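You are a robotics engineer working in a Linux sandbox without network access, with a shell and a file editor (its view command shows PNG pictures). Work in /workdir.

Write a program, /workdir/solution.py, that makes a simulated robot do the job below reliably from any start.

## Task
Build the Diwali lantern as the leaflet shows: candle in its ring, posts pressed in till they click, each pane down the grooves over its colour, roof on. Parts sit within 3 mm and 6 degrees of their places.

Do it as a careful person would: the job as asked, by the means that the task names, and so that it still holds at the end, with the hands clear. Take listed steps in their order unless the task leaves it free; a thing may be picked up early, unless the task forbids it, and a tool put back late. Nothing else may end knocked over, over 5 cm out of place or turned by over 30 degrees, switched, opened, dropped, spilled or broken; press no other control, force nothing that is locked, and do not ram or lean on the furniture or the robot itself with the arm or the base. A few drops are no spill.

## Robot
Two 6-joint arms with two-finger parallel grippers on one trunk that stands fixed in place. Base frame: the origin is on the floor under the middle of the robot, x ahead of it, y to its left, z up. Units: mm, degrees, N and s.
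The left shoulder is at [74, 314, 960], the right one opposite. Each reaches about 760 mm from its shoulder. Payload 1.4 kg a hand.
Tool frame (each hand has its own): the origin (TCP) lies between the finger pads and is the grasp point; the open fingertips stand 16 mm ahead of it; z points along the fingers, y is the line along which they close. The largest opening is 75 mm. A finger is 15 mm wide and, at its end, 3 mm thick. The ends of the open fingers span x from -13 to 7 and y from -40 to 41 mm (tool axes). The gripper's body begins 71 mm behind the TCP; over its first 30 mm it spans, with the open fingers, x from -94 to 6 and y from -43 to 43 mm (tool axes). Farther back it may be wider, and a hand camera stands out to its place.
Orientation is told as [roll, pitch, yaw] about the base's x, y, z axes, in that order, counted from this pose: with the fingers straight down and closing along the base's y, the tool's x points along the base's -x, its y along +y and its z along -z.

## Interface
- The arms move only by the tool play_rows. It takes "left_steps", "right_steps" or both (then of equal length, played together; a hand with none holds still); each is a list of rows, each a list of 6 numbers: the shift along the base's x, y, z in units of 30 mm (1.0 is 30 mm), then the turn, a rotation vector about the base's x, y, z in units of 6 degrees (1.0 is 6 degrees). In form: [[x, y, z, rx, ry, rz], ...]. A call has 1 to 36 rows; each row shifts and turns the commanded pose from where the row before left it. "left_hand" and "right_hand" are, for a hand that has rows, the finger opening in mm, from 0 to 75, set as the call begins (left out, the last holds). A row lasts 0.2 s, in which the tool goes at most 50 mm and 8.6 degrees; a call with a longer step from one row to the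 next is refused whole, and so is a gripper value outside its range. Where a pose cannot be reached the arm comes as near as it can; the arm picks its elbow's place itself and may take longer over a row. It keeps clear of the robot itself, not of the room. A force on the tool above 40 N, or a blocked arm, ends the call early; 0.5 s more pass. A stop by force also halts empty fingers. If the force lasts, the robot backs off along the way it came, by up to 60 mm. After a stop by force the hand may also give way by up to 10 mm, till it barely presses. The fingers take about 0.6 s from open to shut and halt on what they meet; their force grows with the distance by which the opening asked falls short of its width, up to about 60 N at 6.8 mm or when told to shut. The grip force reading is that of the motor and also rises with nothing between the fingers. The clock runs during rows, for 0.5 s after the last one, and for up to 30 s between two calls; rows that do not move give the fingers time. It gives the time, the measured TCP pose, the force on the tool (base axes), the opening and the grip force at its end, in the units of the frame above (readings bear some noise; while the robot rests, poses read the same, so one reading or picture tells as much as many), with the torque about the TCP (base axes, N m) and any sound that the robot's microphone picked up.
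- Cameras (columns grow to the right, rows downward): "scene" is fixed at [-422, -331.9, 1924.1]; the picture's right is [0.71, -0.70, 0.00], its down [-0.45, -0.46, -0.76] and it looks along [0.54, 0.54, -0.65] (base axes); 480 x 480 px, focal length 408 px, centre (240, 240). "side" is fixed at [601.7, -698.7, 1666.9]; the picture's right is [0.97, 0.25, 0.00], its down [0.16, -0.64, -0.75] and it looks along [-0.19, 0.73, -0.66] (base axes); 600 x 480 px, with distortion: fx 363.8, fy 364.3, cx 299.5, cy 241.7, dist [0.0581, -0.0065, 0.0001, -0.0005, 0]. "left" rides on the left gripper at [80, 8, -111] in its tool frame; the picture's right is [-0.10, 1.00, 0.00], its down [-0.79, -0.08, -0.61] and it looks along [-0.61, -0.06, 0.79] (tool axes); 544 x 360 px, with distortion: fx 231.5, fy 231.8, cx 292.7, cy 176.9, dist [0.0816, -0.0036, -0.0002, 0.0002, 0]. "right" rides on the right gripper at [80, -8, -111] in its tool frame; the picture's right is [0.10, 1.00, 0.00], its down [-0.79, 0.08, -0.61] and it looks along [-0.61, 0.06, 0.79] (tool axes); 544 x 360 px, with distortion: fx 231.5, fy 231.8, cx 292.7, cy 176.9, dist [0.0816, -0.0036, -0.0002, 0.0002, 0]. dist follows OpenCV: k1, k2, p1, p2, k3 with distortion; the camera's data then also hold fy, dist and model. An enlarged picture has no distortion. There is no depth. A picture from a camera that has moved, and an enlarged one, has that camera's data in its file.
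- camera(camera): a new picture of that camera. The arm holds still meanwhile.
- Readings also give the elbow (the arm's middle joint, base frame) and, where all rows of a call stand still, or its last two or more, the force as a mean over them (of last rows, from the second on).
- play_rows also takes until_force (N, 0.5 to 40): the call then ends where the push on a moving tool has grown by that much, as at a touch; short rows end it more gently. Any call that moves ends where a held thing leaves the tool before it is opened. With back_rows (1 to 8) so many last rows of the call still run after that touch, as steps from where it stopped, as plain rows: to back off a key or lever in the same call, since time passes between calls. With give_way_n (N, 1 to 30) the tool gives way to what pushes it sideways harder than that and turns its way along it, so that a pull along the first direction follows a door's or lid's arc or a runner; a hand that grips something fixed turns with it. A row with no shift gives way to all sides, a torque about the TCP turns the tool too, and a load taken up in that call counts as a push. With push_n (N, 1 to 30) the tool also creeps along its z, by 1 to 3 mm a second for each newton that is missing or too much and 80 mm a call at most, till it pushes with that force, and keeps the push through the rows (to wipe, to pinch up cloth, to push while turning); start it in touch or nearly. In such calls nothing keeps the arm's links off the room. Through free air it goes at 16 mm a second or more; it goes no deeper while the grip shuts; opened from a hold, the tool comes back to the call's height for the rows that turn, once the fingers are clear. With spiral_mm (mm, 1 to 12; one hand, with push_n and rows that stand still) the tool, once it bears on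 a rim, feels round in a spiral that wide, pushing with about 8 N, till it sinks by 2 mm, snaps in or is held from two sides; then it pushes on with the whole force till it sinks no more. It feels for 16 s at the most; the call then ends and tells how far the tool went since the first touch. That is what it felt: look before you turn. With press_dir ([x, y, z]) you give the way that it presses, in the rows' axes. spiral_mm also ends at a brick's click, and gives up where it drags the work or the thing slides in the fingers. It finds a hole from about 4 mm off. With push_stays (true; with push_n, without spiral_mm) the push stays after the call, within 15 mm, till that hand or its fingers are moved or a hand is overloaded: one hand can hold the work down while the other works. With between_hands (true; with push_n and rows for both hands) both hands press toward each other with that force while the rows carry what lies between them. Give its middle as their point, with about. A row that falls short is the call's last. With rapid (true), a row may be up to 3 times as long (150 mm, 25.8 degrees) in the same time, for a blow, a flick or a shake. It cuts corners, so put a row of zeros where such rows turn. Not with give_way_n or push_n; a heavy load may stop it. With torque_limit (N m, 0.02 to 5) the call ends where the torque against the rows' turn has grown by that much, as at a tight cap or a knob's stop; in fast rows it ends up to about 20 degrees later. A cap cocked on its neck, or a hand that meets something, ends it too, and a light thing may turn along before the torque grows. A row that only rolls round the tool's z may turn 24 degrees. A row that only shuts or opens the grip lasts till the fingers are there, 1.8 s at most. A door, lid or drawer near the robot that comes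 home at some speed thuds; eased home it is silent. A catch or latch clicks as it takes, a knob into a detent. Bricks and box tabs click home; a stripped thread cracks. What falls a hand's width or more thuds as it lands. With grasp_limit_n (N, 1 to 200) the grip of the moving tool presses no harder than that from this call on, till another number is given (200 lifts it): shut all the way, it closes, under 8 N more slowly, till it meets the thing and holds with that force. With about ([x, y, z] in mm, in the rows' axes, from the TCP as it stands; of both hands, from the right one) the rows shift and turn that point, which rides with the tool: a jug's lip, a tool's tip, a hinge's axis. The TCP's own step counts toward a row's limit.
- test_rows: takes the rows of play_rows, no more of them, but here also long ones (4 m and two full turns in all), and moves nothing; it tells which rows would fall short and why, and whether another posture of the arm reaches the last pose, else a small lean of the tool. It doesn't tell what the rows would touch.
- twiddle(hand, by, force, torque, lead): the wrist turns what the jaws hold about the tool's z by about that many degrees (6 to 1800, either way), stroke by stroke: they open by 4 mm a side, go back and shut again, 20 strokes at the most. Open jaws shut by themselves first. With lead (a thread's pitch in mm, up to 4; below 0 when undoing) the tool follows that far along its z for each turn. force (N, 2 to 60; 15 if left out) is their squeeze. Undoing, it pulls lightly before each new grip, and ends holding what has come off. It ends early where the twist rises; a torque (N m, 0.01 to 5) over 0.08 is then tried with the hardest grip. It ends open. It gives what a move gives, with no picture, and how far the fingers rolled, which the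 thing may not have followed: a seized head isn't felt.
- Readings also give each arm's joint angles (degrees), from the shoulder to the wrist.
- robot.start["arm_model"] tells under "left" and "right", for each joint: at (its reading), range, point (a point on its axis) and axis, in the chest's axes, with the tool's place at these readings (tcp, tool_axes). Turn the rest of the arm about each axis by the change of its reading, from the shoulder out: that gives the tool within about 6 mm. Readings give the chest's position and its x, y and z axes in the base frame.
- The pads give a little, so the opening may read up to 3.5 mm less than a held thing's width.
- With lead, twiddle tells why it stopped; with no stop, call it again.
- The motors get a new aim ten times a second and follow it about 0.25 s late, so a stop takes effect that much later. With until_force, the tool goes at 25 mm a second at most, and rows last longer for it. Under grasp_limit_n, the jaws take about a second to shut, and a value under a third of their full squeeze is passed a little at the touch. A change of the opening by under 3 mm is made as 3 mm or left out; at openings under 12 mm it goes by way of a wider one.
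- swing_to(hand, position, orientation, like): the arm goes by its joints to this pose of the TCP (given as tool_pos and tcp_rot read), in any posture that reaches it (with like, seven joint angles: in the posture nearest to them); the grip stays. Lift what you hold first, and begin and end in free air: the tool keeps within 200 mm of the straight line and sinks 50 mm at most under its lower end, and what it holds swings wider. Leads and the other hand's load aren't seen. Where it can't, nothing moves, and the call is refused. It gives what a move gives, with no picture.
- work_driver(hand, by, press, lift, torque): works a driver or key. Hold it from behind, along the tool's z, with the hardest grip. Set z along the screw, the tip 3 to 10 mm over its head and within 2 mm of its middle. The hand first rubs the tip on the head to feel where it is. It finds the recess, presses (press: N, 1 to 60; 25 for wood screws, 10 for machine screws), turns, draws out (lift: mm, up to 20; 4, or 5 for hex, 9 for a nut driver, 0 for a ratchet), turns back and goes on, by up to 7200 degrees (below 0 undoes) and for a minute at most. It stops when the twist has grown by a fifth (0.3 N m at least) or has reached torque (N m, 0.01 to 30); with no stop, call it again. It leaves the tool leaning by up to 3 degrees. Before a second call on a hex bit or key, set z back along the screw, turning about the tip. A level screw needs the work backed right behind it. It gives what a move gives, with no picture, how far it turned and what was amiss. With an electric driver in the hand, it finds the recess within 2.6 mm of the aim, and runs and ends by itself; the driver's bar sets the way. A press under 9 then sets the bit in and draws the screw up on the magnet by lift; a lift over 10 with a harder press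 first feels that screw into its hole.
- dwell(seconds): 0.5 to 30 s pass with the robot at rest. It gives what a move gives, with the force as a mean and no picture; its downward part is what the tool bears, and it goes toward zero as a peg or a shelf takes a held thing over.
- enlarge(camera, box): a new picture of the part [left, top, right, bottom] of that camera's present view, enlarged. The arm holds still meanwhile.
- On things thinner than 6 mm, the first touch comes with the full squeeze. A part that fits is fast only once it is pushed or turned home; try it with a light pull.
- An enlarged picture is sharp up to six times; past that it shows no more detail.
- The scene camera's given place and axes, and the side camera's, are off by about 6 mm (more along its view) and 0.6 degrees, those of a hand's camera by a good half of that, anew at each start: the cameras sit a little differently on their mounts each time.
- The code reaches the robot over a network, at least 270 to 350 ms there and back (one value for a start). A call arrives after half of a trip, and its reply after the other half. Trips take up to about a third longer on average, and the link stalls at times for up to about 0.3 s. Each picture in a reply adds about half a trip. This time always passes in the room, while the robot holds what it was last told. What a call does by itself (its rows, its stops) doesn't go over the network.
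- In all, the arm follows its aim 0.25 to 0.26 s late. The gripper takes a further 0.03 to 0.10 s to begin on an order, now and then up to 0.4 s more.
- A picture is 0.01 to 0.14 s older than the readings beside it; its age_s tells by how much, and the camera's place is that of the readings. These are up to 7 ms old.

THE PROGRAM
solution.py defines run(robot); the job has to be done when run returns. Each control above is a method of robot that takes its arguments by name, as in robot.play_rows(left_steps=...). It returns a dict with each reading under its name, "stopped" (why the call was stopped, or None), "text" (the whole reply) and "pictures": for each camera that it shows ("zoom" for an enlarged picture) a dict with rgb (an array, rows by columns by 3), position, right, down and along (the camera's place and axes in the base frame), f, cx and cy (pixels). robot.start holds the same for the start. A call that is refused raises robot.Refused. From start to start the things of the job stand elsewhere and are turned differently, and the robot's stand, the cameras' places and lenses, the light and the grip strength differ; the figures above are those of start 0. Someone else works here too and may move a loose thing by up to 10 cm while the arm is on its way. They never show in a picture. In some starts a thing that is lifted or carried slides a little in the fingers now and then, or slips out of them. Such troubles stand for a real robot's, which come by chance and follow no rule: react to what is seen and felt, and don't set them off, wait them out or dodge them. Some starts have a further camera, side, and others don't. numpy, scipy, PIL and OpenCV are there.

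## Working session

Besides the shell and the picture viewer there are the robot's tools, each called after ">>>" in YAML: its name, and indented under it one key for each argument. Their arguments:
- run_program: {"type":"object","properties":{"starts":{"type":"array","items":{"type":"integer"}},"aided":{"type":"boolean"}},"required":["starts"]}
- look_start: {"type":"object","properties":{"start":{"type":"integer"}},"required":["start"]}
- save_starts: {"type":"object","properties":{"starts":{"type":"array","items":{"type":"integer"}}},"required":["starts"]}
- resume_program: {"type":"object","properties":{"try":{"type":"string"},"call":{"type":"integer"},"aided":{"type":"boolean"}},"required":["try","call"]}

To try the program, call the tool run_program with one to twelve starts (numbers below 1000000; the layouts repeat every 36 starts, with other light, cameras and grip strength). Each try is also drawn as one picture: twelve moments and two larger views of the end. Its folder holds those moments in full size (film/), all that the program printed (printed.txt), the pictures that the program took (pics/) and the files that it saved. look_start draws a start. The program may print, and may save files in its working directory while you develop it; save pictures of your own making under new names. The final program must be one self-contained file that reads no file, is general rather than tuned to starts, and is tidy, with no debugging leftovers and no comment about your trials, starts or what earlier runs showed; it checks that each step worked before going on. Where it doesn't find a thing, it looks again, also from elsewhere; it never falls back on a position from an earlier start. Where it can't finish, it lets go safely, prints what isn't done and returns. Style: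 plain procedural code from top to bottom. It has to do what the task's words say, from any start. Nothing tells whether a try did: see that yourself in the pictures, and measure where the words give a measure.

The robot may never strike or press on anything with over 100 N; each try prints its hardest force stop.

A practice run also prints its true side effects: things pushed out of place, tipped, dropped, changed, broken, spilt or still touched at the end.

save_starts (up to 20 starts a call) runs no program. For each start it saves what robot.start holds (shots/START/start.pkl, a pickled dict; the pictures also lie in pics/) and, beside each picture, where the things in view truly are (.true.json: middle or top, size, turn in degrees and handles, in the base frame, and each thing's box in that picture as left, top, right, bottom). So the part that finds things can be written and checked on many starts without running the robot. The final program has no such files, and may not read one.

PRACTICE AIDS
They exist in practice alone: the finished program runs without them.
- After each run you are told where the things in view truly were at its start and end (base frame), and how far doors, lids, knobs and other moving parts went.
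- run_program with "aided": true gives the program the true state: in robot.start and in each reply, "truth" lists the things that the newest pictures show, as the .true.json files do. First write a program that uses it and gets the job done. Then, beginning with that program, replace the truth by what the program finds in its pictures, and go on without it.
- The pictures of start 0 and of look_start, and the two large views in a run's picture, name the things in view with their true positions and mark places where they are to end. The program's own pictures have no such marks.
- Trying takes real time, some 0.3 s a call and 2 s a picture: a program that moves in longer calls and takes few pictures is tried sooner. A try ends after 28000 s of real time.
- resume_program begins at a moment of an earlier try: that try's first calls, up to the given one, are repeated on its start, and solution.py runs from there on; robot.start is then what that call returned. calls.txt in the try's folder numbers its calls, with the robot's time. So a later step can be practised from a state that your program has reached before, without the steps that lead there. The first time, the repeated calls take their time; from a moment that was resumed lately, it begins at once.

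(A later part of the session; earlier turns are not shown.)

```bash
cd /workdir; cat src/i_troubles.py
```

```text
# ---------------------------------------------------------------- parts that were moved or fell

MIDDLE = shift(0, 0, 54)
BOXES = {"post": (15, 15, 116), "pane": (3.4, 56, 107)}
STANDS = {"post": [(0, 0, 0, 38)], "pane": [(0, y, 21, 10) for y in (-27, -9, 9, 27)]}


def locate(view, part, guess, spans):
    """Fits a post or pane in any position, whichever way round it is, as (share of its edges seen, pose)."""
    fits = []
    for end, roll in itertools.product((0, 180), (0, -20, 20)) if part["kind"] == "post" else [(0, 0)]:
        T = guess @ MIDDLE @ turn("x", end) @ turn("z", roll) @ inv(MIDDLE)
        for ranges, step in ((spans, 2.0), ([3, 2, 2, 2, 4, 8], 1.1)):
            T, share, _ = fit([view], KINDS[part["kind"]]["model"], T, [8, 5, 5, 5, 6, 10], ranges, step, guess @ MIDDLE, occluders(part))
        fits.append((share, T))
    dbg("locate", part["kind"], view["id"], guess, max(fits, key=lambda result: result[0])[1], np.array([s for s, _ in fits]))  #DBG
    return max(fits, key=lambda result: result[0])


def without_known(view, part):
    """The view with the known parts blanked out, but for where the missing part's colour shows in front of them.

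    Its map "evidence" is 1 where that colour shows, -1 where another does and 0 where nothing can be told."""
    base, maps, hue = part_of("base"), colour_maps(view), part["colour"] or "yellow"
    others, own = [p for p in standing_parts(part) if p is not base], maps[part["colour"] or "brass"]
    alike = [extent(p) for p in others if (p["colour"] or "yellow") == hue]
    alike += [apply(base["pose"] @ turn("z", 60 * k), mirrored([(40, 20, 0), (74, 20, 0)])) for k in range(6) if base["marks"][k] == hue]
    free = outside(view, alike, int(view["f"] / 70)) * np.maximum(outside(view, map(extent, others)), own > 0.3)
    own = cv2.morphologyEx(own, cv2.MORPH_CLOSE, np.ones((2 * int(view["f"] / 100) + 1,) * 2))
    maps = dict(maps, evidence=(2 * own - 1) * maps["open"])
    return dict(view, maps={name: image * free for name, image in maps.items()})


def coverage(views, kind, poses):
    """How much of its own colour, less other colours, a post or pane would cover with its middle at these poses."""
    box, total = np.array(BOXES[kind]), 0
    points = np.array([(0, (0.618 * k + 0.5) % 1 - 0.5, (k + 0.5) / 55 - 0.5) for k in range(55)]) * box
    points = points @ poses[:, :3, :3].transpose(0, 2, 1) + poses[:, None, :3, 3]
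    for view in views:
        rays = (view["pose"][:3, 3] - poses[:, :3, 3]) / 300
        area = abs(np.einsum("ni,nij->nj", rays, poses[:, :3, :3])) @ (box[0] / box) / norm(rays, axis=1) ** 3
        total += area * sample(view["maps"]["evidence"], project(view, points)).mean(1)
    return total


def settle(views, kind, T, spread):
    """The pose round T, along and about its axes, with the best coverage."""
    for k, steps in enumerate(np.random.default_rng(0).normal(size=(16, 400, 6)) * spread):
        steps *= 0.85 ** k
        T = T @ pose_of(steps[np.argsort(coverage(views, kind, T @ pose_of(steps)))[-10:]].mean(0))
    return T


def fallen_places(views, kind, board):
    """Scored poses, at any angle, in which the views together may show a post or pane."""
    spots, places = np.mgrid[170:720:7, -640:640:7, board - 10:board + 130:7].T, []
    votes = sum(sample(view["maps"]["evidence"], project(view, spots)) for view in views)
    spots = np.random.default_rng(0).choice(spots.reshape(-1, 3)[np.argsort(votes.ravel())[-2000:]], 30000)
    poses = pose_of(np.c_[spots, Rotation.random(len(spots), random_state=0).as_rotvec(degrees=True)])
    scores = coverage(views, kind, poses)
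    for _ in range(16):
        T = settle(views, kind, poses[scores.argmax()], [8, 8, 12, 12, 12, 20])
        scores[norm(spots - spots[scores.argmax()], axis=1) < 28] = -9
        places.append((coverage(views, kind, T[None])[0], T @ inv(MIDDLE)))
    return places


def likeliest(places, part):
    """The best few of these scored poses that keep apart from each other and from the known parts of this kind."""
    chosen, taken = [], [p["pose"] for p in standing_parts() if p["kind"] == part["kind"]]
    for score, T in sorted(places, key=lambda place: -place[0]):
        if score > 0.1 and len(chosen) < 3 and all(norm(difference(P @ MIDDLE, T @ MIDDLE)[:3]) > 15 for P in taken + chosen):
            dbg("place", part["kind"], score, T @ MIDDLE)  #DBG
            chosen.append(T)
    return chosen


def inspect_fallen(robot, part, views):
    """Checks a fallen post or pane from the places of the wide views that show it best, and measures it."""
    name, middle = part["kind"], part["pose"] @ MIDDLE
    for wide in sorted(views, key=lambda view: -coverage([view], name, middle[None])[0])[:2]:
        travel(robot, wide["arm"], wide["pose"] @ inv(ARMS[wide["arm"]]["mount"]))
        view = look(robot, wide["arm"], extent(part), 22)
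        T = settle([without_known(view, part)], name, middle, [4, 4, 5, 4, 4, 4])
        eye = apply(inv(T), view["pose"][:3, 3])
        T = T @ turn("z", np.degrees(np.arctan2(eye[1], eye[0])) * (name == "post"))
        share, T = locate(view, part, T @ inv(MIDDLE), [10, 2, 7, 2, 8, 0] if name == "post" else [5, 3, 4, 3, 4, 6])
        if share > 0.54:
            part["pose"] = T
            return True
    return False


def find_again(robot, part):
    """Looks for a part in the seats that it may have dropped into, round the place where it was last known, then farther afield."""
    name, last, base, tried = part["kind"], part["pose"], part_of("base"), []
    board = base["pose"][2, 3] - 14
    free = sorted((hand for hand in HANDS if ARMS[hand]["load"] is None), key=lambda hand: -HANDS[hand] * last[1, 3])
    for seat in seats_for(part) if part is not base else ():
        part["pose"], part["state"] = base["pose"] @ seat, "dropped in"
        if norm(difference(last, part["pose"])[:2]) < 45 and inspect(robot, free[0], part):
            return
    for reach, count in ((100, 3), (160, 3), (240, 4), (320, 5)):
        part["pose"], views = None, []
        spots = np.array([(last[0, 3] + x, last[1, 3] + y, board) for x, y in itertools.product(np.linspace(-reach, reach, 9), repeat=2)])
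        for hand in free:
            views += look_around(robot, hand, spots, count + (hand == free[0]), tried)
        tried += views
        views = views if part is base else [without_known(view, part) for view in views]
        dbg("state", [dict(p) for p in PARTS], dict(part), [(v["id"], v["pose"], v["white"]) for v in views])  #DBG
        options = [("fallen", T) for T in likeliest(fallen_places(views, name, board), part)] if name in BOXES else []
        options += [("standing", T) for T in likeliest(places_for(views, name, board, [part["colour"]]), part)]
        for state, T in options:
            note_pose(part, T @ turn("z", 60 * round((yaw_of(last) - yaw_of(T)) / 60) * (part is base)))
            hand = max(free, key=lambda hand: HANDS[hand] * T[1, 3])
            if inspect_fallen(robot, part, views) if state == "fallen" else inspect(robot, hand, part):
                part["state"] = "fallen" if lean_of(part["pose"]) > 5 and name in BOXES else "standing"
                return
    note_pose(part, last)
    raise Trouble("the %s was not found again" % name)


def cross_grip(height, tilt, spin, depth):
    """The tool's pose, in the frame of a post or pane, whose fingertips reach so deep past its axis at this height."""
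    return shift(0, 0, height) @ pointing(spin, tilt) @ shift(1, 0, depth - 16)


def grips_from_above(part):
    """The grips, in its own frame, that take a fallen post or pane near either end; a pane by its edges or its faces."""
    T, angles, post = part["pose"], range(-180, 180, 15), part["kind"] == "post"
    spin = np.degrees(np.arctan2(T[2, 1], T[2, 0])) * post
    grips = [cross_grip(height, tilt, spin + side, depth)
             for height, tilt, side, depth in itertools.product((12, 24, 36, 72, 84, 96), angles, (0, 180), [10] if post else [10, 5])]
    grips += [shift(0, y, z) @ turn("x", angle) @ cross_grip(0, 0, side, 10)
              for y, z, angle, side in itertools.product((-15, 15), (14, 93), angles, (-90, 90)) if not post]
    return [grip for grip in grips if (T @ grip)[2, 2] < -0.72 and apply(inv(grip), mirrored([(0, 28 * (not post), z) for z in (-5, 110)]))[:, 2].min() > -52]


def plan_lift(part):
    """The hand and grip that leave the fingers most room round a fallen part, and the opening to come with.

    After a miss, the next best ones get a chance too."""
    stands = [placed_at(p["home"], STANDS[p["kind"]]) for p in PARTS if p["kind"] in STANDS]
    floor, chance = min(extent(part)[:, 2].min(), part_of("base")["pose"][2, 3] - 14), np.random.default_rng(part["misses"])
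    columns, plans = np.vstack([columns_of(standing_parts(part)), (0, 0, floor - 6, 2000)] + stands), []
    for hand, grip in itertools.product(HANDS, grips_from_above(part)):
        T, opening = part["pose"] @ grip, max(width_in(part, grip) + 15, 26)
        tips = placed_at(T, [(x, y * (opening / 2 + 2), 14, 2) for x in (-5, 2) for y in (-1, 1)])
        room = min(slack(hand, T @ shift(0, 0, -back), columns, opening) for back in (0, 45))
        aside = min(clearance(tips + (0, 0, 4, 0), columns), 3 * (tips[:, 2].min() - floor + 3))
        plans.append((min(room, 10) + min(aside, 5) - 12 * T[2, 2] + 4 * part["misses"] * chance.random(), room, hand, grip, opening))
    if not plans or max(plan[1] for plan in plans) < -15:
        raise Trouble("no hand can reach the fallen " + part["kind"])
    dbg("plan", "fallen", *max(plans, key=lambda plan: plan[0]), part["pose"])  #DBG
    return max(plans, key=lambda plan: plan[0])[2:]


def reach_in(robot, hand, T):
    """Goes forward along the fingers to a pose, and makes good what it misses by."""
    checked(move(robot, hand, [T @ shift(0, 0, -35), T], 10))
    checked(move(robot, hand, [shift(*0.7 * difference(tool(hand), T)[:3]) @ T], 10))
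    dbg("meet", difference(T, tool(hand)))  #DBG


def take_fallen(robot, part):
    """Picks a fallen post or pane up as it lies."""
    hand, grip, opening = plan_lift(part)
    T = part["pose"] @ grip
    checked(travel(robot, hand, T @ shift(0, 0, -45), opening))
    steady_at(robot, hand, T @ shift(0, 0, -45))
    share, pose = locate(look(robot, hand, extent(part), 20), part, part["pose"], [7, 7, 7, 3, 3, 0])
    if share > 0.5:
        T, part["pose"] = shift(*difference(part["pose"] @ MIDDLE, pose @ MIDDLE)[:3]) @ T, pose
    reach_in(robot, hand, T)
    if not grasp(robot, hand, part, part["pose"]):
        part["misses"] += 1
        set_fingers(robot, hand, opening)
        move(robot, hand, [T @ shift(0, 0, -45)], 12)
        raise Trouble("the fingers missed the fallen " + part["kind"], part)
    part["lay"], part["misses"] = tool(hand)[:3, 3], 0
    checked(move(robot, hand, [shift(0, 0, 45) @ T], 12))
    checked(move(robot, hand, [raised(hand, T, safe_height() + 70)]))


def lengthwise(part, grip):
    """Whether this grip comes along the part's length, and holds it as it has to be held to be put in."""
    return abs(grip[2, 2]) > 0.65 and width_in(part, grip) > 10


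def check_loose(robot, hand, part):
    """Measures how a part that had fallen sits in the fingers. Either end of a pane may count as its top."""
    part["pose"] = tool(hand) @ inv(part["grip"])
    share, pose = locate(look(robot, hand, extent(part), 20), part, part["pose"], [4, 4, 6, 4, 8, 0])
    grip = inv(pose) @ tool(hand) if share > 0.5 else part["grip"]
    flip = part["kind"] == "pane" and (grip[2, 2] > 0 if lengthwise(part, grip) else grip[2, 3] > 54)
    part["grip"] = shift(0, 0, 107) @ turn("x", 180) @ grip if flip else grip


def fingers_apart(A, B):
    """How far two hands at these poses keep from each other, fingers included."""
    a, b = placed_at(A, hand_balls(75)), placed_at(B, hand_balls(75))
    return (norm(a[:, None, :3] - b[:, :3], axis=2) - a[:, 3:] - b[:, 3]).min()


def plan_hand_over(giver, part, goals):
    """The part's pose in the air, and the grip with which the other hand takes it there: upright, or else by its foot."""
    name, taker, columns, grips, plans = part["kind"], OTHER[giver], columns_of(standing_parts()), [], []
    spins = range(0, 360, KINDS[name]["repeat"])
    if part["grip"][2, 3] < 54:
        for tilt in range(15, 50, 5):
            room = max(room_at(taker, name, goal, grip_on(name, tilt), columns) for goal in goals)
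            grips += [(room, grip_on(name, tilt, spin)) for spin in spins]
    else:
        grips = [(15, cross_grip(20, tilt, spin, 10)) for tilt in (90, 110, -90, -70) for spin in spins]
    grips = [(min(room, fingers_apart(part["grip"], grip) - 15), grip) for room, grip in grips]
    grips = sorted(grips, key=lambda option: -option[0])[:10]
    for spin in Rotation.random(1500, random_state=0).as_rotvec(degrees=True):
        pose = pose_of(np.r_[400, 0, 1070, spin]) @ inv(MIDDLE)
        if margin(giver, pose @ part["grip"]) > 3:
            given = min(slack(giver, pose @ part["grip"] @ shift(0, 0, -back), columns) for back in (0, 50))
            for room, grip in [option for option in grips if margin(taker, pose @ option[1]) > 3]:
                taken = min(slack(taker, pose @ grip @ shift(0, 0, -back), columns) for back in (0, 60))
                plans.append((min(given, taken, 40) / 3 + min(room, given, taken), pose, grip))
    if not plans:
        raise Trouble("the hands cannot pass the " + name)
    dbg("plan", "pass", len(plans), *max(plans, key=lambda plan: plan[0]), part["grip"])  #DBG
    return max(plans, key=lambda plan: plan[0])[1:]


def hand_over(robot, giver, part, goals):
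    """Passes a part that cannot be put in as it is held to the other hand."""
    taker = OTHER[giver]
    pose, grip = plan_hand_over(giver, part, goals)
    travel(robot, taker, parking(taker))
    checked(swing(robot, giver, pose @ part["grip"]))
    part["pose"] = tool(giver) @ inv(part["grip"])
    swing(robot, taker, part["pose"] @ grip @ shift(0, 0, -60))
    share, pose = locate(look(robot, taker, extent(part), 25), part, part["pose"], [10, 10, 10, 4, 4, 0])
    as_planned = share > 0.45 and pose[:3, 2] @ part["pose"][:3, 2] > 0
    part["grip"] = inv(pose) @ tool(giver) if share > 0.45 else part["grip"]
    if as_planned:
        reach_in(robot, taker, pose @ grip)
    passed = as_planned and grasp(robot, taker, part, pose)
    leaver, keeper = (giver, taker) if passed else (taker, giver)
    set_fingers(robot, leaver, 75)
    ARMS[leaver]["load"] = None
    move(robot, leaver, [tool(leaver) @ shift(0, 0, -50 * as_planned)], 12)
    swing(robot, leaver, parking(leaver))
    checked(swing(robot, keeper, shift(340, 130 * HANDS[keeper], 1020) @ pointing(-30 * HANDS[keeper], 25)))
    if not passed:
        raise Trouble("the other hand did not get hold of the " + part["kind"])


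def set_upright(robot, part, goals):
    """Passes a part that had fallen from hand to hand till one holds it so that it can be put in."""
    for _ in range(4):
        hand, columns = holder(part), columns_of(standing_parts())
        check_loose(robot, hand, part)
        grip = part["grip"]
        if lengthwise(part, grip) and grip[2, 2] < 0 and max(room_at(hand, part["kind"], goal, grip, columns) for goal in goals) > -5:
            part["state"] = "standing"
            return
        hand_over(robot, hand, part, goals)
    raise Trouble("the %s could not be set upright" % part["kind"])
```

```bash
cd /workdir; cat src/g_plan.py src/j_job.py
```

```text
# ---------------------------------------------------------------- planning

# For each kind: upright columns (x, y, top, radius) that hold it, its lowest point, the angle at which it repeats and
# how far it may lean; how high it is gripped and with which point of the pads, its width there, the opening and force
# to take it; the heights over its seat to measure at and to feel it enter, and how exactly it has to be lined up.
KINDS = {
    "base": dict(model=BASE, columns=[(0, 0, 8, 24), (0, 0, 0, 88)], foot=-14, repeat=15, lean=0,
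                 grip=-1.5, pad=(1, 0, 16), width=47, opening=64, force=200),
    "candle": dict(model=CANDLE, columns=[(0, 0, 42, 19), (0, 0, 62, 5)], foot=0, repeat=15, lean=0,
                   grip=27, pad=(-2, 0, 4), width=38, opening=66, force=30, hover=19, entry=-1, play=(1.1, 1.1)),
    "post": dict(model=POST, columns=[(0, 0, 112, 10.6)], foot=-10, repeat=60, lean=0,
                 grip=78, pad=(-3, 0, 4), width=20, opening=46, force=200, hover=21, entry=2, play=(0.9, 0.9)),
    "pane": dict(model=PANE, columns=[(0, y, 108, 4) for y in range(-24, 25, 12)], foot=0, repeat=180, lean=3,
                 grip=82, pad=(-2, 0, 8), width=56.7, opening=75, force=25, hover=121, entry=99, play=(0.7, 1.3)),
    "roof": dict(model=ROOF, columns=[(0, 0, 74, 11), (0, 0, 33, 45), (0, 0, 16, 87)], foot=0, repeat=60, lean=5,
                 grip=58, pad=(-2, 0, 7), width=21.5, opening=55, force=200, hover=21, entry=-1, play=(1, 1))}
FIXTURES = {"post": make_model([mirrored([(x, 30, z) for x in (-30, 30) for z in (-0.1, -14)])]),
            "pane": make_model([mirrored([(x, 35, z) for x in (-8, 8) for z in (0, 21)])])}
BODY = np.array([(80, 0, -111, 24), (45, 0, -112, 18), (-44, 0, -150, 45), (-44, 0, -215, 45)]
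                + [(x, y, -90, 32) for x in (-18, -62) for y in (-22, 22)], float)
FINGERS = np.array([(x, y, z, r) for x, z, r in ((-3, 2, 16), (-20, -40, 30)) for y in (-40, 40)], float)
PARTS = []


def part_of(kind):
    return next(p for p in PARTS if p["kind"] == kind)


def upright(part):
    """The part's pose, set straight about the point where it is gripped."""
    to_grip = shift(0, 0, KINDS[part["kind"]]["grip"])
    return level(part["pose"] @ to_grip) @ inv(to_grip)


def placed_at(T, balls):
    balls = np.asarray(balls, float)
    return np.c_[apply(T, balls[:, :3]), balls[:, 3]]


def standing_parts(but=None):
    held = [arm["load"] for arm in ARMS.values()]
    return [p for p in PARTS if p["pose"] is not None and not any(p is other for other in held + [but])]


def columns_of(parts):
    return np.vstack([[(0, 0, 0, 1)]] + [placed_at(p["pose"], KINDS[p["kind"]]["columns"]) for p in parts])


def clearance(balls, columns):
    aside = np.maximum(norm(balls[:, None, :2] - columns[:, :2], axis=2) - columns[:, 3], 0)
    return (np.hypot(aside, np.maximum(balls[:, None, 2] - columns[:, 2], 0)) - balls[:, 3:]).min()


@functools.cache
def hand_balls(opening):
    """Balls that fill the hand's body and the wedge in which its fingers move, but for their tips."""
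    wedge = [(x, y * (opening / 2 + 1 + 3.4 * k), 14 - 14 * k, 2)
             for k in range(1, 6) for x in np.linspace(3 + 1.2 * k, -6 - 18 * k, 2 + k) for y in np.linspace(-1, 1, 5)]
    return np.vstack([BODY, wedge])


def slack(hand, T, columns, opening=75):
    """Roughly how many mm the hand keeps from the parts, the robot's own body and the end of its reach."""
    balls = placed_at(T, hand_balls(opening))
    x, y, z = balls[0, :3]
    return min(3 * margin(hand, T), clearance(balls, columns), max(x - 185, z - 897),
               np.hypot(x - 60, abs(y) - 300) - 94, T[0, 3] - 215)


def hands_apart(A, B):
    a, b = placed_at(A, np.vstack([BODY, FINGERS])), placed_at(B, np.vstack([BODY, FINGERS]))
    return (norm(a[:, None, :3] - b[:, :3], axis=2) - a[:, 3:] - b[:, 3]).min()


def grip_on(kind, tilt, heading=0):
    """The tool's pose in the part's frame."""
    return shift(0, 0, KINDS[kind]["grip"]) @ pointing(heading, tilt) @ shift(*-np.array(KINDS[kind]["pad"], float))


def raised(hand, T, z):
    """The pose lifted to height z, and drawn in toward the arm as far as that needs."""
    T = shift(0, 0, max(z - T[2, 3], 0)) @ T
    inward = standing(0, 0, 0, bearing(hand, T[:3, 3]))[:3, 0] * -10
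    for _ in range(9):
        if inverse(hand, T)[2] > -52:
            break
        T = shift(*inward) @ T
    return T


def way_out(hand, kind, pose, grip, way, columns):
    """The tool's poses from a part's place, straight up between two heights, to carrying height; and the slack on that way."""
    poses = [shift(0, 0, height) @ pose @ grip for height in way]
    poses.append(raised(hand, poses[1], columns[:, 2].max() + 25 + grip[2, 3] - KINDS[kind]["foot"]))
    room = min(slack(hand, P, columns, KINDS[kind]["opening"]) for P in poses)
    if room > -20 and norm(poses[2][:2, 3] - poses[1][:2, 3]) > 1:
        foot = [(x, y, KINDS[kind]["foot"] + r, r) for x, y, _, r in KINDS[kind]["columns"]]
        room = min(room, *[clearance(placed_at(P @ inv(grip), foot), columns) for P in between(hand, poses[1], poses[2], 20)])
    return poses, room


def best_turn(hand, kind, pose, grip, way, columns):
    """The turn about its own axis that leaves a part looking the same and suits the arm best, as (slack, turn)."""
    ahead = yaw_of(pose @ grip @ DOWN) - bearing(hand, pose[:3, 3])
    return max((min(way_out(hand, kind, pose @ turn("z", a), grip, way, columns)[1], 15) - 0.01 * abs(wrap(ahead + a)), a)
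               for a in range(0, 360, KINDS[kind]["repeat"]) if abs(wrap(ahead + a)) < 100)


def seat_way(kind, grip):
    """The heights over its seat at which a part is let go and from which it comes down. The fingers stay above a pane's posts."""
    release = 118 - apply(grip, FINGER_CORNERS)[:, 2].min() if kind == "pane" else 0
    return release, max(KINDS[kind]["hover"] + 20, 80)


def room_at(hand, kind, goal, grip, columns):
    """The slack with which this hand and grip can put a part in at its goal."""
    return best_turn(hand, kind, goal, grip, seat_way(kind, grip), columns)[0]


def plan_carry(part, goal):
    """The hand, tilt and turn that serve best both where the part stands and at its goal, as (slack, hand, tilt, turn)."""
    kind, columns, plans = part["kind"], columns_of(standing_parts(part)), []
    for hand, tilt in itertools.product(HANDS, range(-5, 56, 5)):
        grip = grip_on(kind, tilt)
        here, spin = best_turn(hand, kind, upright(part), grip, (0, 35), columns)
        room = min(here, room_at(hand, kind, goal, grip, columns))
        plans.append((room - 0.3 * abs(tilt - 18) + 0.04 * HANDS[hand] * part["pose"][1, 3], room, hand, tilt, spin))
    return max(plans)[1:]


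def plan_watch(hand, target, work):
    """A pose from which the idle hand sees the target well and keeps clear of the working hand's poses."""
    columns, parts, plans = columns_of(standing_parts()), standing_parts(), []
    across = yaw_of(work[-1] @ DOWN) + 90
    for heading, tilt, distance in itertools.product(np.arange(0, 121, 15) * -HANDS[hand], (15, 25, 35), (330, 390, 450, 510)):
        T = viewpoint(hand, target, heading, tilt, distance, aim=12)
        room = min(slack(hand, T, columns), T[2, 3] - columns[:, 2].max() - 45, 12)
        if room > -10:
            room = min(room, *[hands_apart(T, P) - 78 for P in work])
            plans.append((room - distance / 60 - abs(wrap(heading - across, 180)) / 15, T))
    plans = sorted(plans, key=lambda plan: -plan[0])[:12]
    spots = target + ring(9, 0, 6)

    def merit(plan):
        eye = (plan[1] @ ARMS[hand]["mount"])[:3, 3]
        return plan[0] - 8 * np.any([hidden(KINDS[p["kind"]]["model"], p["pose"], eye, spots) for p in parts], 0).mean()

    return max(plans, key=merit)[1]


# ---------------------------------------------------------------- the job

def regroup(robot, trouble):
    """After a trouble: sees what the hands still hold, lifts them clear and looks for what is missing."""
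    print("Trying again:", trouble.args[0])
    dbg("retry", trouble.args[0])  #DBG
    missing = list(trouble.args[1:])
    for hand, arm in ARMS.items():
        part = arm["load"]
        glide(robot, hand, [arm["q"]] * 5)
        if part is not None and (part["kind"] == "base" or not holds(hand, part, part["grip"])):
            note_pose(part, standing(*tool(hand)[:2, 3], part["home"][2, 3], yaw_of(tool(hand) @ inv(part["grip"]))))
            let_go(robot, hand, part)
            missing = [p for p in missing if p is not part] + [part]
        hanging = 0 if arm["load"] is None else part["grip"][2, 3] - KINDS[part["kind"]]["foot"] - 25
        move(robot, hand, [shift(0, 0, 10) @ tool(hand), raised(hand, tool(hand), safe_height() + hanging)], 15)
    for part in missing:
        find_again(robot, part)


def persist(robot, step, *args):
    """Does a step, and does it again after mending what went wrong."""
    for _ in range(5):
        try:
            return step(robot, *args)
        except (Trouble, robot.Refused) as trouble:
            regroup(robot, trouble if isinstance(trouble, Trouble) else Trouble(str(trouble)))
    step(robot, *args)


def centre_base(robot):
    """Brings the base to the free spot beside the pane row where both arms reach all round it best."""
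    base, panes = part_of("base"), [p for p in PARTS if p["kind"] == "pane"]
    row = standing(*np.mean([p["pose"][:3, 3] for p in panes], 0), yaw_of(panes[0]["pose"]))
    side = np.sign(apply(inv(row), base["pose"][:3, 3])[1])
    spots = apply(row, [(x, y * side, 0) for x in range(-85, 86, 5) for y in range(130, 260, 3)])[:, :2]
    keep = {"post": 130, "pane": 147, "candle": 125, "roof": 185}
    crowding = np.max([keep[p["kind"]] - norm(spots - p["pose"][:2, 3], axis=1) for p in PARTS if p is not base], 0)
    spot = spots[(norm(spots - (340, 0), axis=1) + 10 * np.maximum(crowding, 0)).argmin()]
    yaw = bearing("right", spot) - 5
    for _ in range(2):
        if norm(spot - base["pose"][:2, 3]) > 10 or abs(wrap(yaw - yaw_of(base["pose"]), 60)) > 7:
            move_base(robot, standing(*spot, 0, yaw))


def seats_for(part):
    """The free seats that the part may take: for posts the farthest from the arm first, for panes the nearest."""
    base = part_of("base")
    if part["kind"] in ("candle", "roof"):
        return [shift(0, 0, 103 if part["kind"] == "roof" else 0)]
    if part["kind"] == "post":
        seats = [shift(*socket) for socket in SOCKETS]
    else:
        seats = [turn("z", 60 * k) @ shift(60.62, 0, 0) for k in range(6) if base["marks"][k] == part["colour"]]
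    seats = [T for T in seats if all(p["seat"] is None or norm(p["seat"][:3, 3] - T[:3, 3]) > 5 for p in PARTS)]
    if not seats:
        raise Trouble("there is no free place for a %s pane" % part["colour"])
    shoulder = (60, 300 * np.sign(part["home"][1, 3] - base["pose"][1, 3]))
    return sorted(seats, key=lambda T: norm((base["pose"] @ T)[:2, 3] - shoulder), reverse=part["kind"] == "post")


def fit_part(robot, part):
    """Takes a part from wherever it is, gets it upright into a hand and puts it in."""
    seats, base = seats_for(part), part_of("base")
    if part["state"] == "dropped in":
        hand = max(HANDS, key=lambda hand: HANDS[hand] * part["pose"][1, 3])
        part["state"], ARMS[hand]["heard"] = "standing", ""
        return make_sure(robot, hand, part, min(seats, key=lambda seat: norm(difference(base["pose"] @ seat, part["pose"])[:3])))
    if holder(part) is None and part["state"] == "fallen":
        take_fallen(robot, part)
    elif holder(part) is None:
        pick_up(robot, part, seats[0])
    if part["state"] == "fallen":
        set_upright(robot, part, [base["pose"] @ seat for seat in seats])
    hand, columns = holder(part), columns_of(standing_parts())
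    put_in(robot, hand, part, max(seats, key=lambda seat: min(room_at(hand, part["kind"], base["pose"] @ seat, part["grip"], columns), 0)))


def put_back(robot, hand):
    """Sets what the hand holds down where it was taken from."""
    part = ARMS[hand]["load"]
    T = shift(*part["lay"]) @ pointing(bearing(hand, part["lay"]), 0) if part["state"] == "fallen" else part["home"] @ part["grip"]
    high = safe_height() + 80
    move(robot, hand, [raised(hand, tool(hand), high), raised(hand, T, high), shift(0, 0, 35) @ T])
    land(robot, hand, T, 25, free=False)
    part["pose"] = T @ inv(part["grip"])
    let_go(robot, hand, part)


def run(robot):
    wake(robot)
    dbg("truth", robot.start.get("truth"))  #DBG
    try:
        survey(robot)
        persist(robot, centre_base)
        for kind in ("candle", "post", "pane", "roof"):
            for part in sorted((p for p in PARTS if p["kind"] == kind), key=lambda p: p["pose"][0, 3] - 0.3 * p["pose"][1, 3]):
                persist(robot, fit_part, part)
        print("The lantern is built.")
    except (Trouble, robot.Refused) as trouble:
        left = [p["kind"] for p in PARTS if p["seat"] is None]
        print("Stopped: %s. Not done: %s." % (trouble.args[0], ", ".join(left) or "all of the lantern"))
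    finally:  #DBG
        dump()  #DBG
    for hand in HANDS:
        if ARMS[hand]["load"] is not None:
            put_back(robot, hand)
    for hand in HANDS:
        travel(robot, hand, parking(hand))
    dump()  #DBG
```

```bash
cd /workdir; cat src/h_handle.py
```

```text
# ---------------------------------------------------------------- seeing the parts

class Trouble(Exception):
    """A step did not work. A second argument names a part that is not where it was thought to be."""


def note_pose(part, T):
    """Notes where a part is; all that is built on the base goes with it."""
    part["pose"] = T
    for other in PARTS if part["kind"] == "base" else ():
        if other["seat"] is not None:
            other["pose"] = level(T) @ other["seat"]


def occluders(*but):
    return [(KINDS[p["kind"]]["model"], p["pose"]) for p in PARTS if p["pose"] is not None and not any(p is b for b in but)]


def extent(part, high=200):
    """Points that span the part up to a height of its own."""
    points = KINDS[part["kind"]]["model"]["samples"][:, :3]
    return apply(part["pose"], points[points[:, 2] < high])


def check_standing(robot, hand, part, span=11, spin=4):
    """Measures a standing part in a close picture; says whether it is there."""
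    name, kind = part["kind"], KINDS[part["kind"]]
    view = look(robot, hand, extent(part), 20)
    others = occluders(part) + ([(FIXTURES[name], part["pose"])] if name in FIXTURES else [])
    trust, lean = [5, 5, 2, 0.7 + kind["lean"], 0.7 + kind["lean"], 3], kind["lean"]
    T, share, _ = fit([view], kind["model"], part["pose"], trust, [span, span, 3, 0, 0, spin * (name != "candle")], span / 9, others=others)
    T, share, _ = fit([view], kind["model"], T, trust, [3, 2, 2, lean * (name == "roof"), lean, 0], 1.0, T @ shift(0, 0, kind["grip"]), others)
    dbg("standing", name, view["id"], part["pose"], T, share)  #DBG
    if share > 0.45:
        note_pose(part, T)
        part["colour"] = colour_at([view], apply(T, PANE_FACE)) if name == "pane" else None
    return share > 0.45


def check_held(robot, hand, part, view=None):
    """Measures how the part sits in the fingers. Returns the covariance, in the part's axes."""
    part["pose"] = tool(hand) @ inv(part["grip"])
    view = view or look(robot, hand, extent(part), 20)
    model, pads = KINDS[part["kind"]]["model"], standing(*apply(tool(hand), KINDS[part["kind"]]["pad"]), yaw_of(tool(hand) @ DOWN))
    fits = []
    guesses = [(0, [2, 1, 4, 0, 2, 0], 1.0)] + [(slide, [8, 1, 8, 0, 12, 0], 1.6) for slide in (0, -13, -26, 13)] + [(0, [5, 2, 12, 6, 8, 10], 2.4)]
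    for slide, spans, step in guesses:
        T = fit([view], model, part["pose"] @ shift(0, 0, slide), [3, 1.5, 3, 2, 3, 2], spans, step, pads)[0]
        fits.append(fit([view], model, T, [3, 3, 3, 2, 2, 3], None, 0.8))
        dbg("held", part["kind"], view["id"], part["pose"], *fits[-1][:2])  #DBG
        if fits[-1][1] > 0.62:
            break
    T, share, spread = max(fits, key=lambda result: result[1])
    if share < 0.45:
        raise Trouble("the %s is not seen in the fingers" % part["kind"])
    part["pose"], part["grip"] = T, inv(T) @ tool(hand)
    return spread


def frame_parts():
    return [p for p in PARTS if p["seat"] is not None and p["kind"] in ("base", "post")]


def find_frame(view, about):
    """Where the view shows the base with its posts, and the covariance in the axes given; None if it does not."""
    model, others = combine([(KINDS[p["kind"]]["model"], p["seat"]) for p in frame_parts()]), occluders(*frame_parts())
    B = part_of("base")["pose"]
    B = fit([view], model, B, [8, 8, 4, 0.6, 0.6, 1], [16, 16, 0, 0, 0, 0], 1.6, ray_frame(view, B[:3, 3]), others)[0]
    B, share, spread = fit([view], model, B, [3, 3, 3, 0.6, 0.6, 1], [3, 3, 3, 0, 0, 2], 1.2, about, others)
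    dbg("frame", view["id"], part_of("base")["pose"], B, share)  #DBG
    return (B, spread) if share > 0.42 else None


def measure(robot, hand, part, seat):
    """Where the held part is, seen from its seat: both hands' cameras measure it against the lantern."""
    base = part_of("base")
    part["pose"] = tool(hand) @ inv(part["grip"])
    near = look(robot, hand, np.vstack([extent(part), apply(part["pose"], ring(50, -15, 8))]), 6)
    far = look(robot, OTHER[hand], np.vstack([extent(p) for p in frame_parts()] + [extent(part, 60)]), 6)
    spread, P = check_held(robot, hand, part, near), part["pose"]
    near_frame, far_frame = find_frame(near, P), find_frame(far, P)
    if near_frame is None and far_frame is None:
        raise Trouble("the base is not where it was", base)
    B, doubt = near_frame or (base["pose"], np.diag([3, 3, 3, 0.6, 0.6, 1]) ** 2)
    results = [(near, B, P, spread + doubt)]
    if far_frame:
        far["pose"] = B @ inv(far_frame[0]) @ far["pose"]
        others = [(model, B @ inv(base["pose"]) @ T) for model, T in occluders(part)]
        T, share, spread = fit([far], KINDS[part["kind"]]["model"], P, [3, 3, 3, 1, 1, 1], [7, 7, 5, 0, 0, 0], 1.2, others=others)
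        results.append((far, B, T, far_frame[1] + (spread if share > 0.4 else 100 * np.eye(6))))
    information, total = np.zeros((6, 6)), np.zeros(6)
    for view, B, T, spread in results:
        ray = np.r_[apply(inv(T), view["pose"][:3, 3]), 0, 0, 0] * 0.003
        weight = inv(spread + np.outer(ray, ray) + np.diag([0.08] * 3 + [0.15] * 3) ** 2)
        information, total = information + weight, total + weight @ difference(np.eye(4), inv(B @ seat) @ T)
        dbg("measure", part["kind"], view["id"], T, B, difference(np.eye(4), inv(B @ seat) @ T), np.sqrt(np.diag(inv(weight))))  #DBG
    x = np.linalg.solve(information, total)
    note_pose(base, P @ inv(pose_of(x)) @ inv(seat))
    dbg("fused", part["kind"], x, np.sqrt(np.diag(inv(information))))  #DBG
    return x


def check_seated(robot, hands, part, seat):
    """How far a part is off its seat, by the first of these hands' cameras that shows it there; None if none does."""
    base, model = part_of("base"), KINDS[part["kind"]]["model"]
    for hand in hands:
        part["pose"] = base["pose"] @ seat
        view = look(robot, hand, np.vstack([extent(p) for p in frame_parts() + [part]]), 6)
        found = find_frame(view, base["pose"])
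        view["pose"] = base["pose"] @ inv(found[0]) @ view["pose"] if found else view["pose"]
        for spans, step in (([0, 0, 3, 0, 0, 0], 1.0), ([4, 4, 48 if part["kind"] == "pane" else 12, 5, 5, 0], 2.0)) if found else ():
            T, share, _ = fit([view], model, part["pose"], [1.5, 1.5, 5, 1.5, 1.5, 2], spans, step, others=occluders(part))
            dbg("seated", part["kind"], view["id"], T, found[0], share, 1, difference(np.eye(4), inv(part["pose"]) @ T))  #DBG
            if share > 0.45:
                part["pose"] = T
                return difference(np.eye(4), inv(base["pose"] @ seat) @ T)
    return None


# ---------------------------------------------------------------- handling

def checked(stopped):
    if stopped:
        raise Trouble("a move was cut short: " + stopped)


def safe_height():
    return columns_of(standing_parts())[:, 2].max() + 50


def parking(hand):
    return shift(290, 430 * HANDS[hand], 1000) @ pointing(25 * HANDS[hand], 10)


def make_room(robot, hand, poses):
    """Parks the other hand if it is empty and in the way."""
    other = OTHER[hand]
    if ARMS[other]["load"] is None and min(hands_apart(tool(other), T) for T in poses) < 76:
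        move(robot, other, [raised(other, tool(other), safe_height()), parking(other)])


def travel(robot, hand, T, opening=75):
    """Takes the empty hand to a pose by way of a height that clears the parts."""
    poses = [raised(hand, P, safe_height()) for P in (tool(hand), T)] + [T]
    make_room(robot, hand, between(hand, poses[0], poses[1], 40) + [T])
    poses = [P for P, last in zip(poses, [tool(hand)] + poses) if norm(difference(last, P)) > 2]
    return move(robot, hand, poses or [T], **{hand + "_hand": opening})


def holder(part):
    return next((hand for hand in HANDS if ARMS[hand]["load"] is part), None)


def width_in(part, grip):
    """How wide the part is between the fingers; a pane may be held by its faces."""
    return 3.4 if part["kind"] == "pane" and abs(grip[0, 1]) > 0.7 else KINDS[part["kind"]]["width"]


def holds(hand, part, grip):
    return ARMS[hand]["width"] > 0.9 and abs(ARMS[hand]["width"] - width_in(part, grip) + 1) < 3.5


def grasp(robot, hand, part, pose):
    """Shuts the fingers on a part at this pose, which centres it between them. Says whether they hold it."""
    set_fingers(robot, hand, 0, grasp_limit_n=KINDS[part["kind"]]["force"])
    grip = inv(pose) @ tool(hand)
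    if holds(hand, part, grip):
        part["grip"] = grip @ shift(0, apply(inv(grip), (0, 0, grip[2, 3]))[1], 0)
        ARMS[hand]["load"] = part
    return holds(hand, part, grip)


def take(robot, hand, part, tilt, spin):
    """Looks at the part from just above it, comes down round it and grips it."""
    name, kind, colour = part["kind"], KINDS[part["kind"]], part["colour"]
    grip = grip_on(name, tilt, spin)
    drop = max(c[2] for c in kind["columns"]) - kind["grip"] + 24
    for _ in range(3):
        before = upright(part)
        checked(travel(robot, hand, shift(0, 0, drop) @ before @ grip, kind["opening"]))
        steady_at(robot, hand, shift(0, 0, drop) @ before @ grip)
        if not check_standing(robot, hand, part):
            raise Trouble("the %s is not where it was" % name, part)
        if norm(difference(before, upright(part))[:2]) < 7:
            break
    if part["colour"] != colour:
        raise Trouble("the pane has another colour than it seemed to")
    checked(land(robot, hand, upright(part) @ grip, drop - 8, free=name != "base"))
    if not grasp(robot, hand, part, upright(part)):
        let_go(robot, hand, part)
        raise Trouble("the fingers missed the " + name, part)
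    part["home"] = part["pose"]


def let_go(robot, hand, part):
    """Takes the strain off the arm, opens the fingers and rises clear."""
    glide(robot, hand, [ARMS[hand]["q"]] * 2)
    set_fingers(robot, hand, KINDS[part["kind"]]["opening"])
    ARMS[hand]["load"] = None
    top = apply(part["pose"], (0, 0, max(c[2] for c in KINDS[part["kind"]]["columns"])))[2]
    move(robot, hand, [shift(0, 0, np.clip(top + 25 - tool(hand)[2, 3], 25, 60)) @ tool(hand)], 12)


def pick_up(robot, part, seat):
    """Takes a part in the way that suits its seat and lifts it clear of the others."""
    room, hand, tilt, spin = plan_carry(part, part_of("base")["pose"] @ seat)
    dbg("plan", part["kind"], room, hand, tilt, spin)  #DBG
    if room < -15:
        raise Trouble("no hand can carry the %s to its place" % part["kind"])
    take(robot, hand, part, tilt, spin)
    way = way_out(hand, part["kind"], upright(part), part["grip"], (0, 35), columns_of(standing_parts()))[0]
    checked(move(robot, hand, way[1:2], 12))
    checked(move(robot, hand, way[2:]))
    check_held(robot, hand, part)


def line_up(robot, hand, part, seat):
    """Brings the held part to hover right over its seat. Returns the tool's pose that would seat it."""
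    kind = KINDS[part["kind"]]
    place = part_of("base")["pose"] @ seat
    for attempt in range(8):
        checked(land(robot, hand, place @ shift(0, 0, kind["hover"]) @ part["grip"], 8))
        x = measure(robot, hand, part, seat)
        place = part["pose"] @ inv(pose_of(x))
        if norm(x[:2] / kind["play"]) < 1 + 0.15 * attempt and abs(x[2] - kind["hover"]) < 6.5 and norm(x[3:5]) < 1.2 and abs(x[5]) < 2:
            return place @ part["grip"]
    raise Trouble("the %s would not line up" % part["kind"])


def above(hand, goal):
    return tool(hand)[2, 3] - goal[2, 3]


def enter(robot, hand, part, seat):
    """Lowers the held part into its seat; where it meets a rim, feels for the way in or starts anew, a little aside."""
    name, kind = part["kind"], KINDS[part["kind"]]
    for attempt in range(4):
        aside, angle = np.clip(0.4 * part["misses"] - 0.4, 0, 1.2), 2.4 * part["misses"]
        goal = line_up(robot, hand, part, seat @ standing(aside * np.cos(angle), aside * np.sin(angle), 0, 2 * aside * np.sin(angle)))
        checked(sink(robot, hand, above(hand, goal) - kind["entry"]))
        dbg("entry", name, above(hand, goal) - kind["entry"], difference(goal, tool(hand)))  #DBG
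        if 5 <= above(hand, goal) - kind["entry"] < 12 and (name == "candle" or name != "pane" and attempt):
            if not play(robot, hand, [ARMS[hand]["command"]] * 3, push_n=4, spiral_mm=4, press_dir=[0, 0, -1]):
                play(robot, hand, [shift(0, 0, -20) @ ARMS[hand]["command"]], 5, until_force=2)
            dbg("spiral", name, above(hand, goal) - kind["entry"], difference(goal, tool(hand)))  #DBG
        if above(hand, goal) - kind["entry"] < 5:
            return goal
        part["misses"] += 1
        checked(move(robot, hand, [shift(0, 0, kind["hover"] + 4) @ goal], 8))
    raise Trouble("the %s would not go in" % name)


def clicked(hand):
    return "snap" in ARMS[hand]["heard"] or "click" in ARMS[hand]["heard"]


def press(robot, hand, goal, forces):
    """Pushes down to the goal ever harder, till something clicks."""
    for force in forces:
        if clicked(hand) or glide(robot, hand, [joints_for(hand, shift(0, 0, -above(hand, goal) - 1) @ tool(hand))] * 3, 3, push=force):
            return
        dbg("press", force, above(hand, goal), ARMS[hand]["heard"])  #DBG


def tamp(robot, hand, part, seat, forces):
    """Presses on the top of a part with the shut fingertips, till it is home."""
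    top = shift(0, 0, KINDS[part["kind"]]["columns"][0][2])
    tips = [standing(*(part["pose"] @ top)[:3, 3], yaw_of(tool(hand) @ DOWN)) @ pointing(0, tilt) @ shift(-1, 0, -16) for tilt in range(0, 46, 5)]
    T = next((T for T in tips if slack(hand, shift(0, 0, 25) @ T, columns_of([])) > 8), tips[-1])
    checked(travel(robot, hand, shift(0, 0, 25) @ T, 0))
    for _ in range(2):
        checked(land(robot, hand, shift(0, 0, 6) @ T, 8))
    press(robot, hand, shift(0, 0, (part_of("base")["pose"] @ seat)[2, 3] - part["pose"][2, 3]) @ T, forces)
    move(robot, hand, [shift(0, 0, 40) @ T], 10)
    set_fingers(robot, hand, 75)


def make_sure(robot, hand, part, seat):
    """Looks whether a part that has been let go is home, and presses it there if it is not."""
    name, base, watcher = part["kind"], part_of("base"), OTHER[hand]
    for attempt in range(3):
        travel(robot, hand, raised(hand, tool(hand), safe_height()))
        x = check_seated(robot, (hand, watcher) if name == "pane" else (watcher, hand), part, seat)
        if x is None:
            raise Trouble("the %s is not seen in its place" % name, part)
        if norm(x[:2]) < 2.8 and x[2] < 3.2 and norm(x[3:5]) < 3 and (name != "post" or clicked(hand)):
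            part["seat"], part["pose"] = seat, base["pose"] @ seat
            return
        if name not in ("post", "pane") or attempt == 2:
            raise Trouble("the %s is not home" % name)
        tamp(robot, hand, part, seat, (10, 18, 26, 32, 37) if name == "post" else (3, 6))


def put_in(robot, hand, part, seat):
    """Carries the held part to its seat, puts it in and makes sure that it is home."""
    name, base, watcher = part["kind"], part_of("base"), OTHER[hand]
    columns, way = columns_of(standing_parts()), seat_way(name, part["grip"])
    seat = seat @ turn("z", best_turn(hand, name, base["pose"] @ seat, part["grip"], way, columns)[1])
    poses = way_out(hand, name, base["pose"] @ seat, part["grip"], way, columns)[0]
    travel(robot, watcher, plan_watch(watcher, apply(base["pose"] @ seat, (0, 0, KINDS[name]["hover"] - 8)), poses + [tool(hand)]))
    checked(move(robot, hand, poses[:0:-1]))
    check_held(robot, hand, part)
    ARMS[hand]["heard"] = ""
    goal = enter(robot, hand, part, seat)
    if name == "post":
        press(robot, hand, goal, (6, 12, 18, 24, 30))
    if name == "pane":
        checked(sink(robot, hand, above(hand, goal) - seat_way(name, part["grip"])[0], 8))
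    part["pose"] = base["pose"] @ seat
    let_go(robot, hand, part)
    make_sure(robot, hand, part, seat)


def move_base(robot, goal):
    """Carries the base by its ring, just off the board, to this pose."""
    base = part_of("base")
    start, columns, plans = base["pose"], columns_of(standing_parts(base)), []
    there = standing(*goal[:2, 3], start[2, 3], yaw_of(start) + wrap(yaw_of(goal) - yaw_of(start), 60))
    for hand, tilt, aside in itertools.product(HANDS, range(0, 36, 5), range(-90, 91, 15)):
        spin = bearing(hand, start[:3, 3]) + aside - yaw_of(start)
        poses = [P @ grip_on("base", tilt, spin) for P in (start, there)]
        room = min(slack(hand, P, columns, 64) for P in poses[:1] + between(hand, *poses, 30))
        plans.append((min(room, 25) - 0.3 * abs(tilt - 5) - 0.02 * abs(aside), hand, tilt, spin))
    _, hand, tilt, spin = max(plans)
    dbg("plan", "base", max(plans), start, there)  #DBG
    take(robot, hand, base, tilt, spin)
    lifted = shift(0, 0, 14) @ tool(hand)
    for weight in (6, 8, 10, 12):
        checked(glide(robot, hand, [joints_for(hand, lifted)] * 3, 12, push=-weight))
        if above(hand, lifted) > -7:
            break
    checked(move(robot, hand, [shift(0, 0, 14) @ there @ base["grip"]], 10, push=-weight))
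    checked(glide(robot, hand, [joints_for(hand, there @ base["grip"])] * 2, 6))
    note_pose(base, shift(0, 0, -above(hand, there @ base["grip"])) @ tool(hand) @ inv(base["grip"]))
    dbg("carried", base["pose"], weight)  #DBG
    let_go(robot, hand, base)
    if not check_standing(robot, hand, base):
        raise Trouble("the base is not where it was put", base)
    travel(robot, hand, parking(hand))
```

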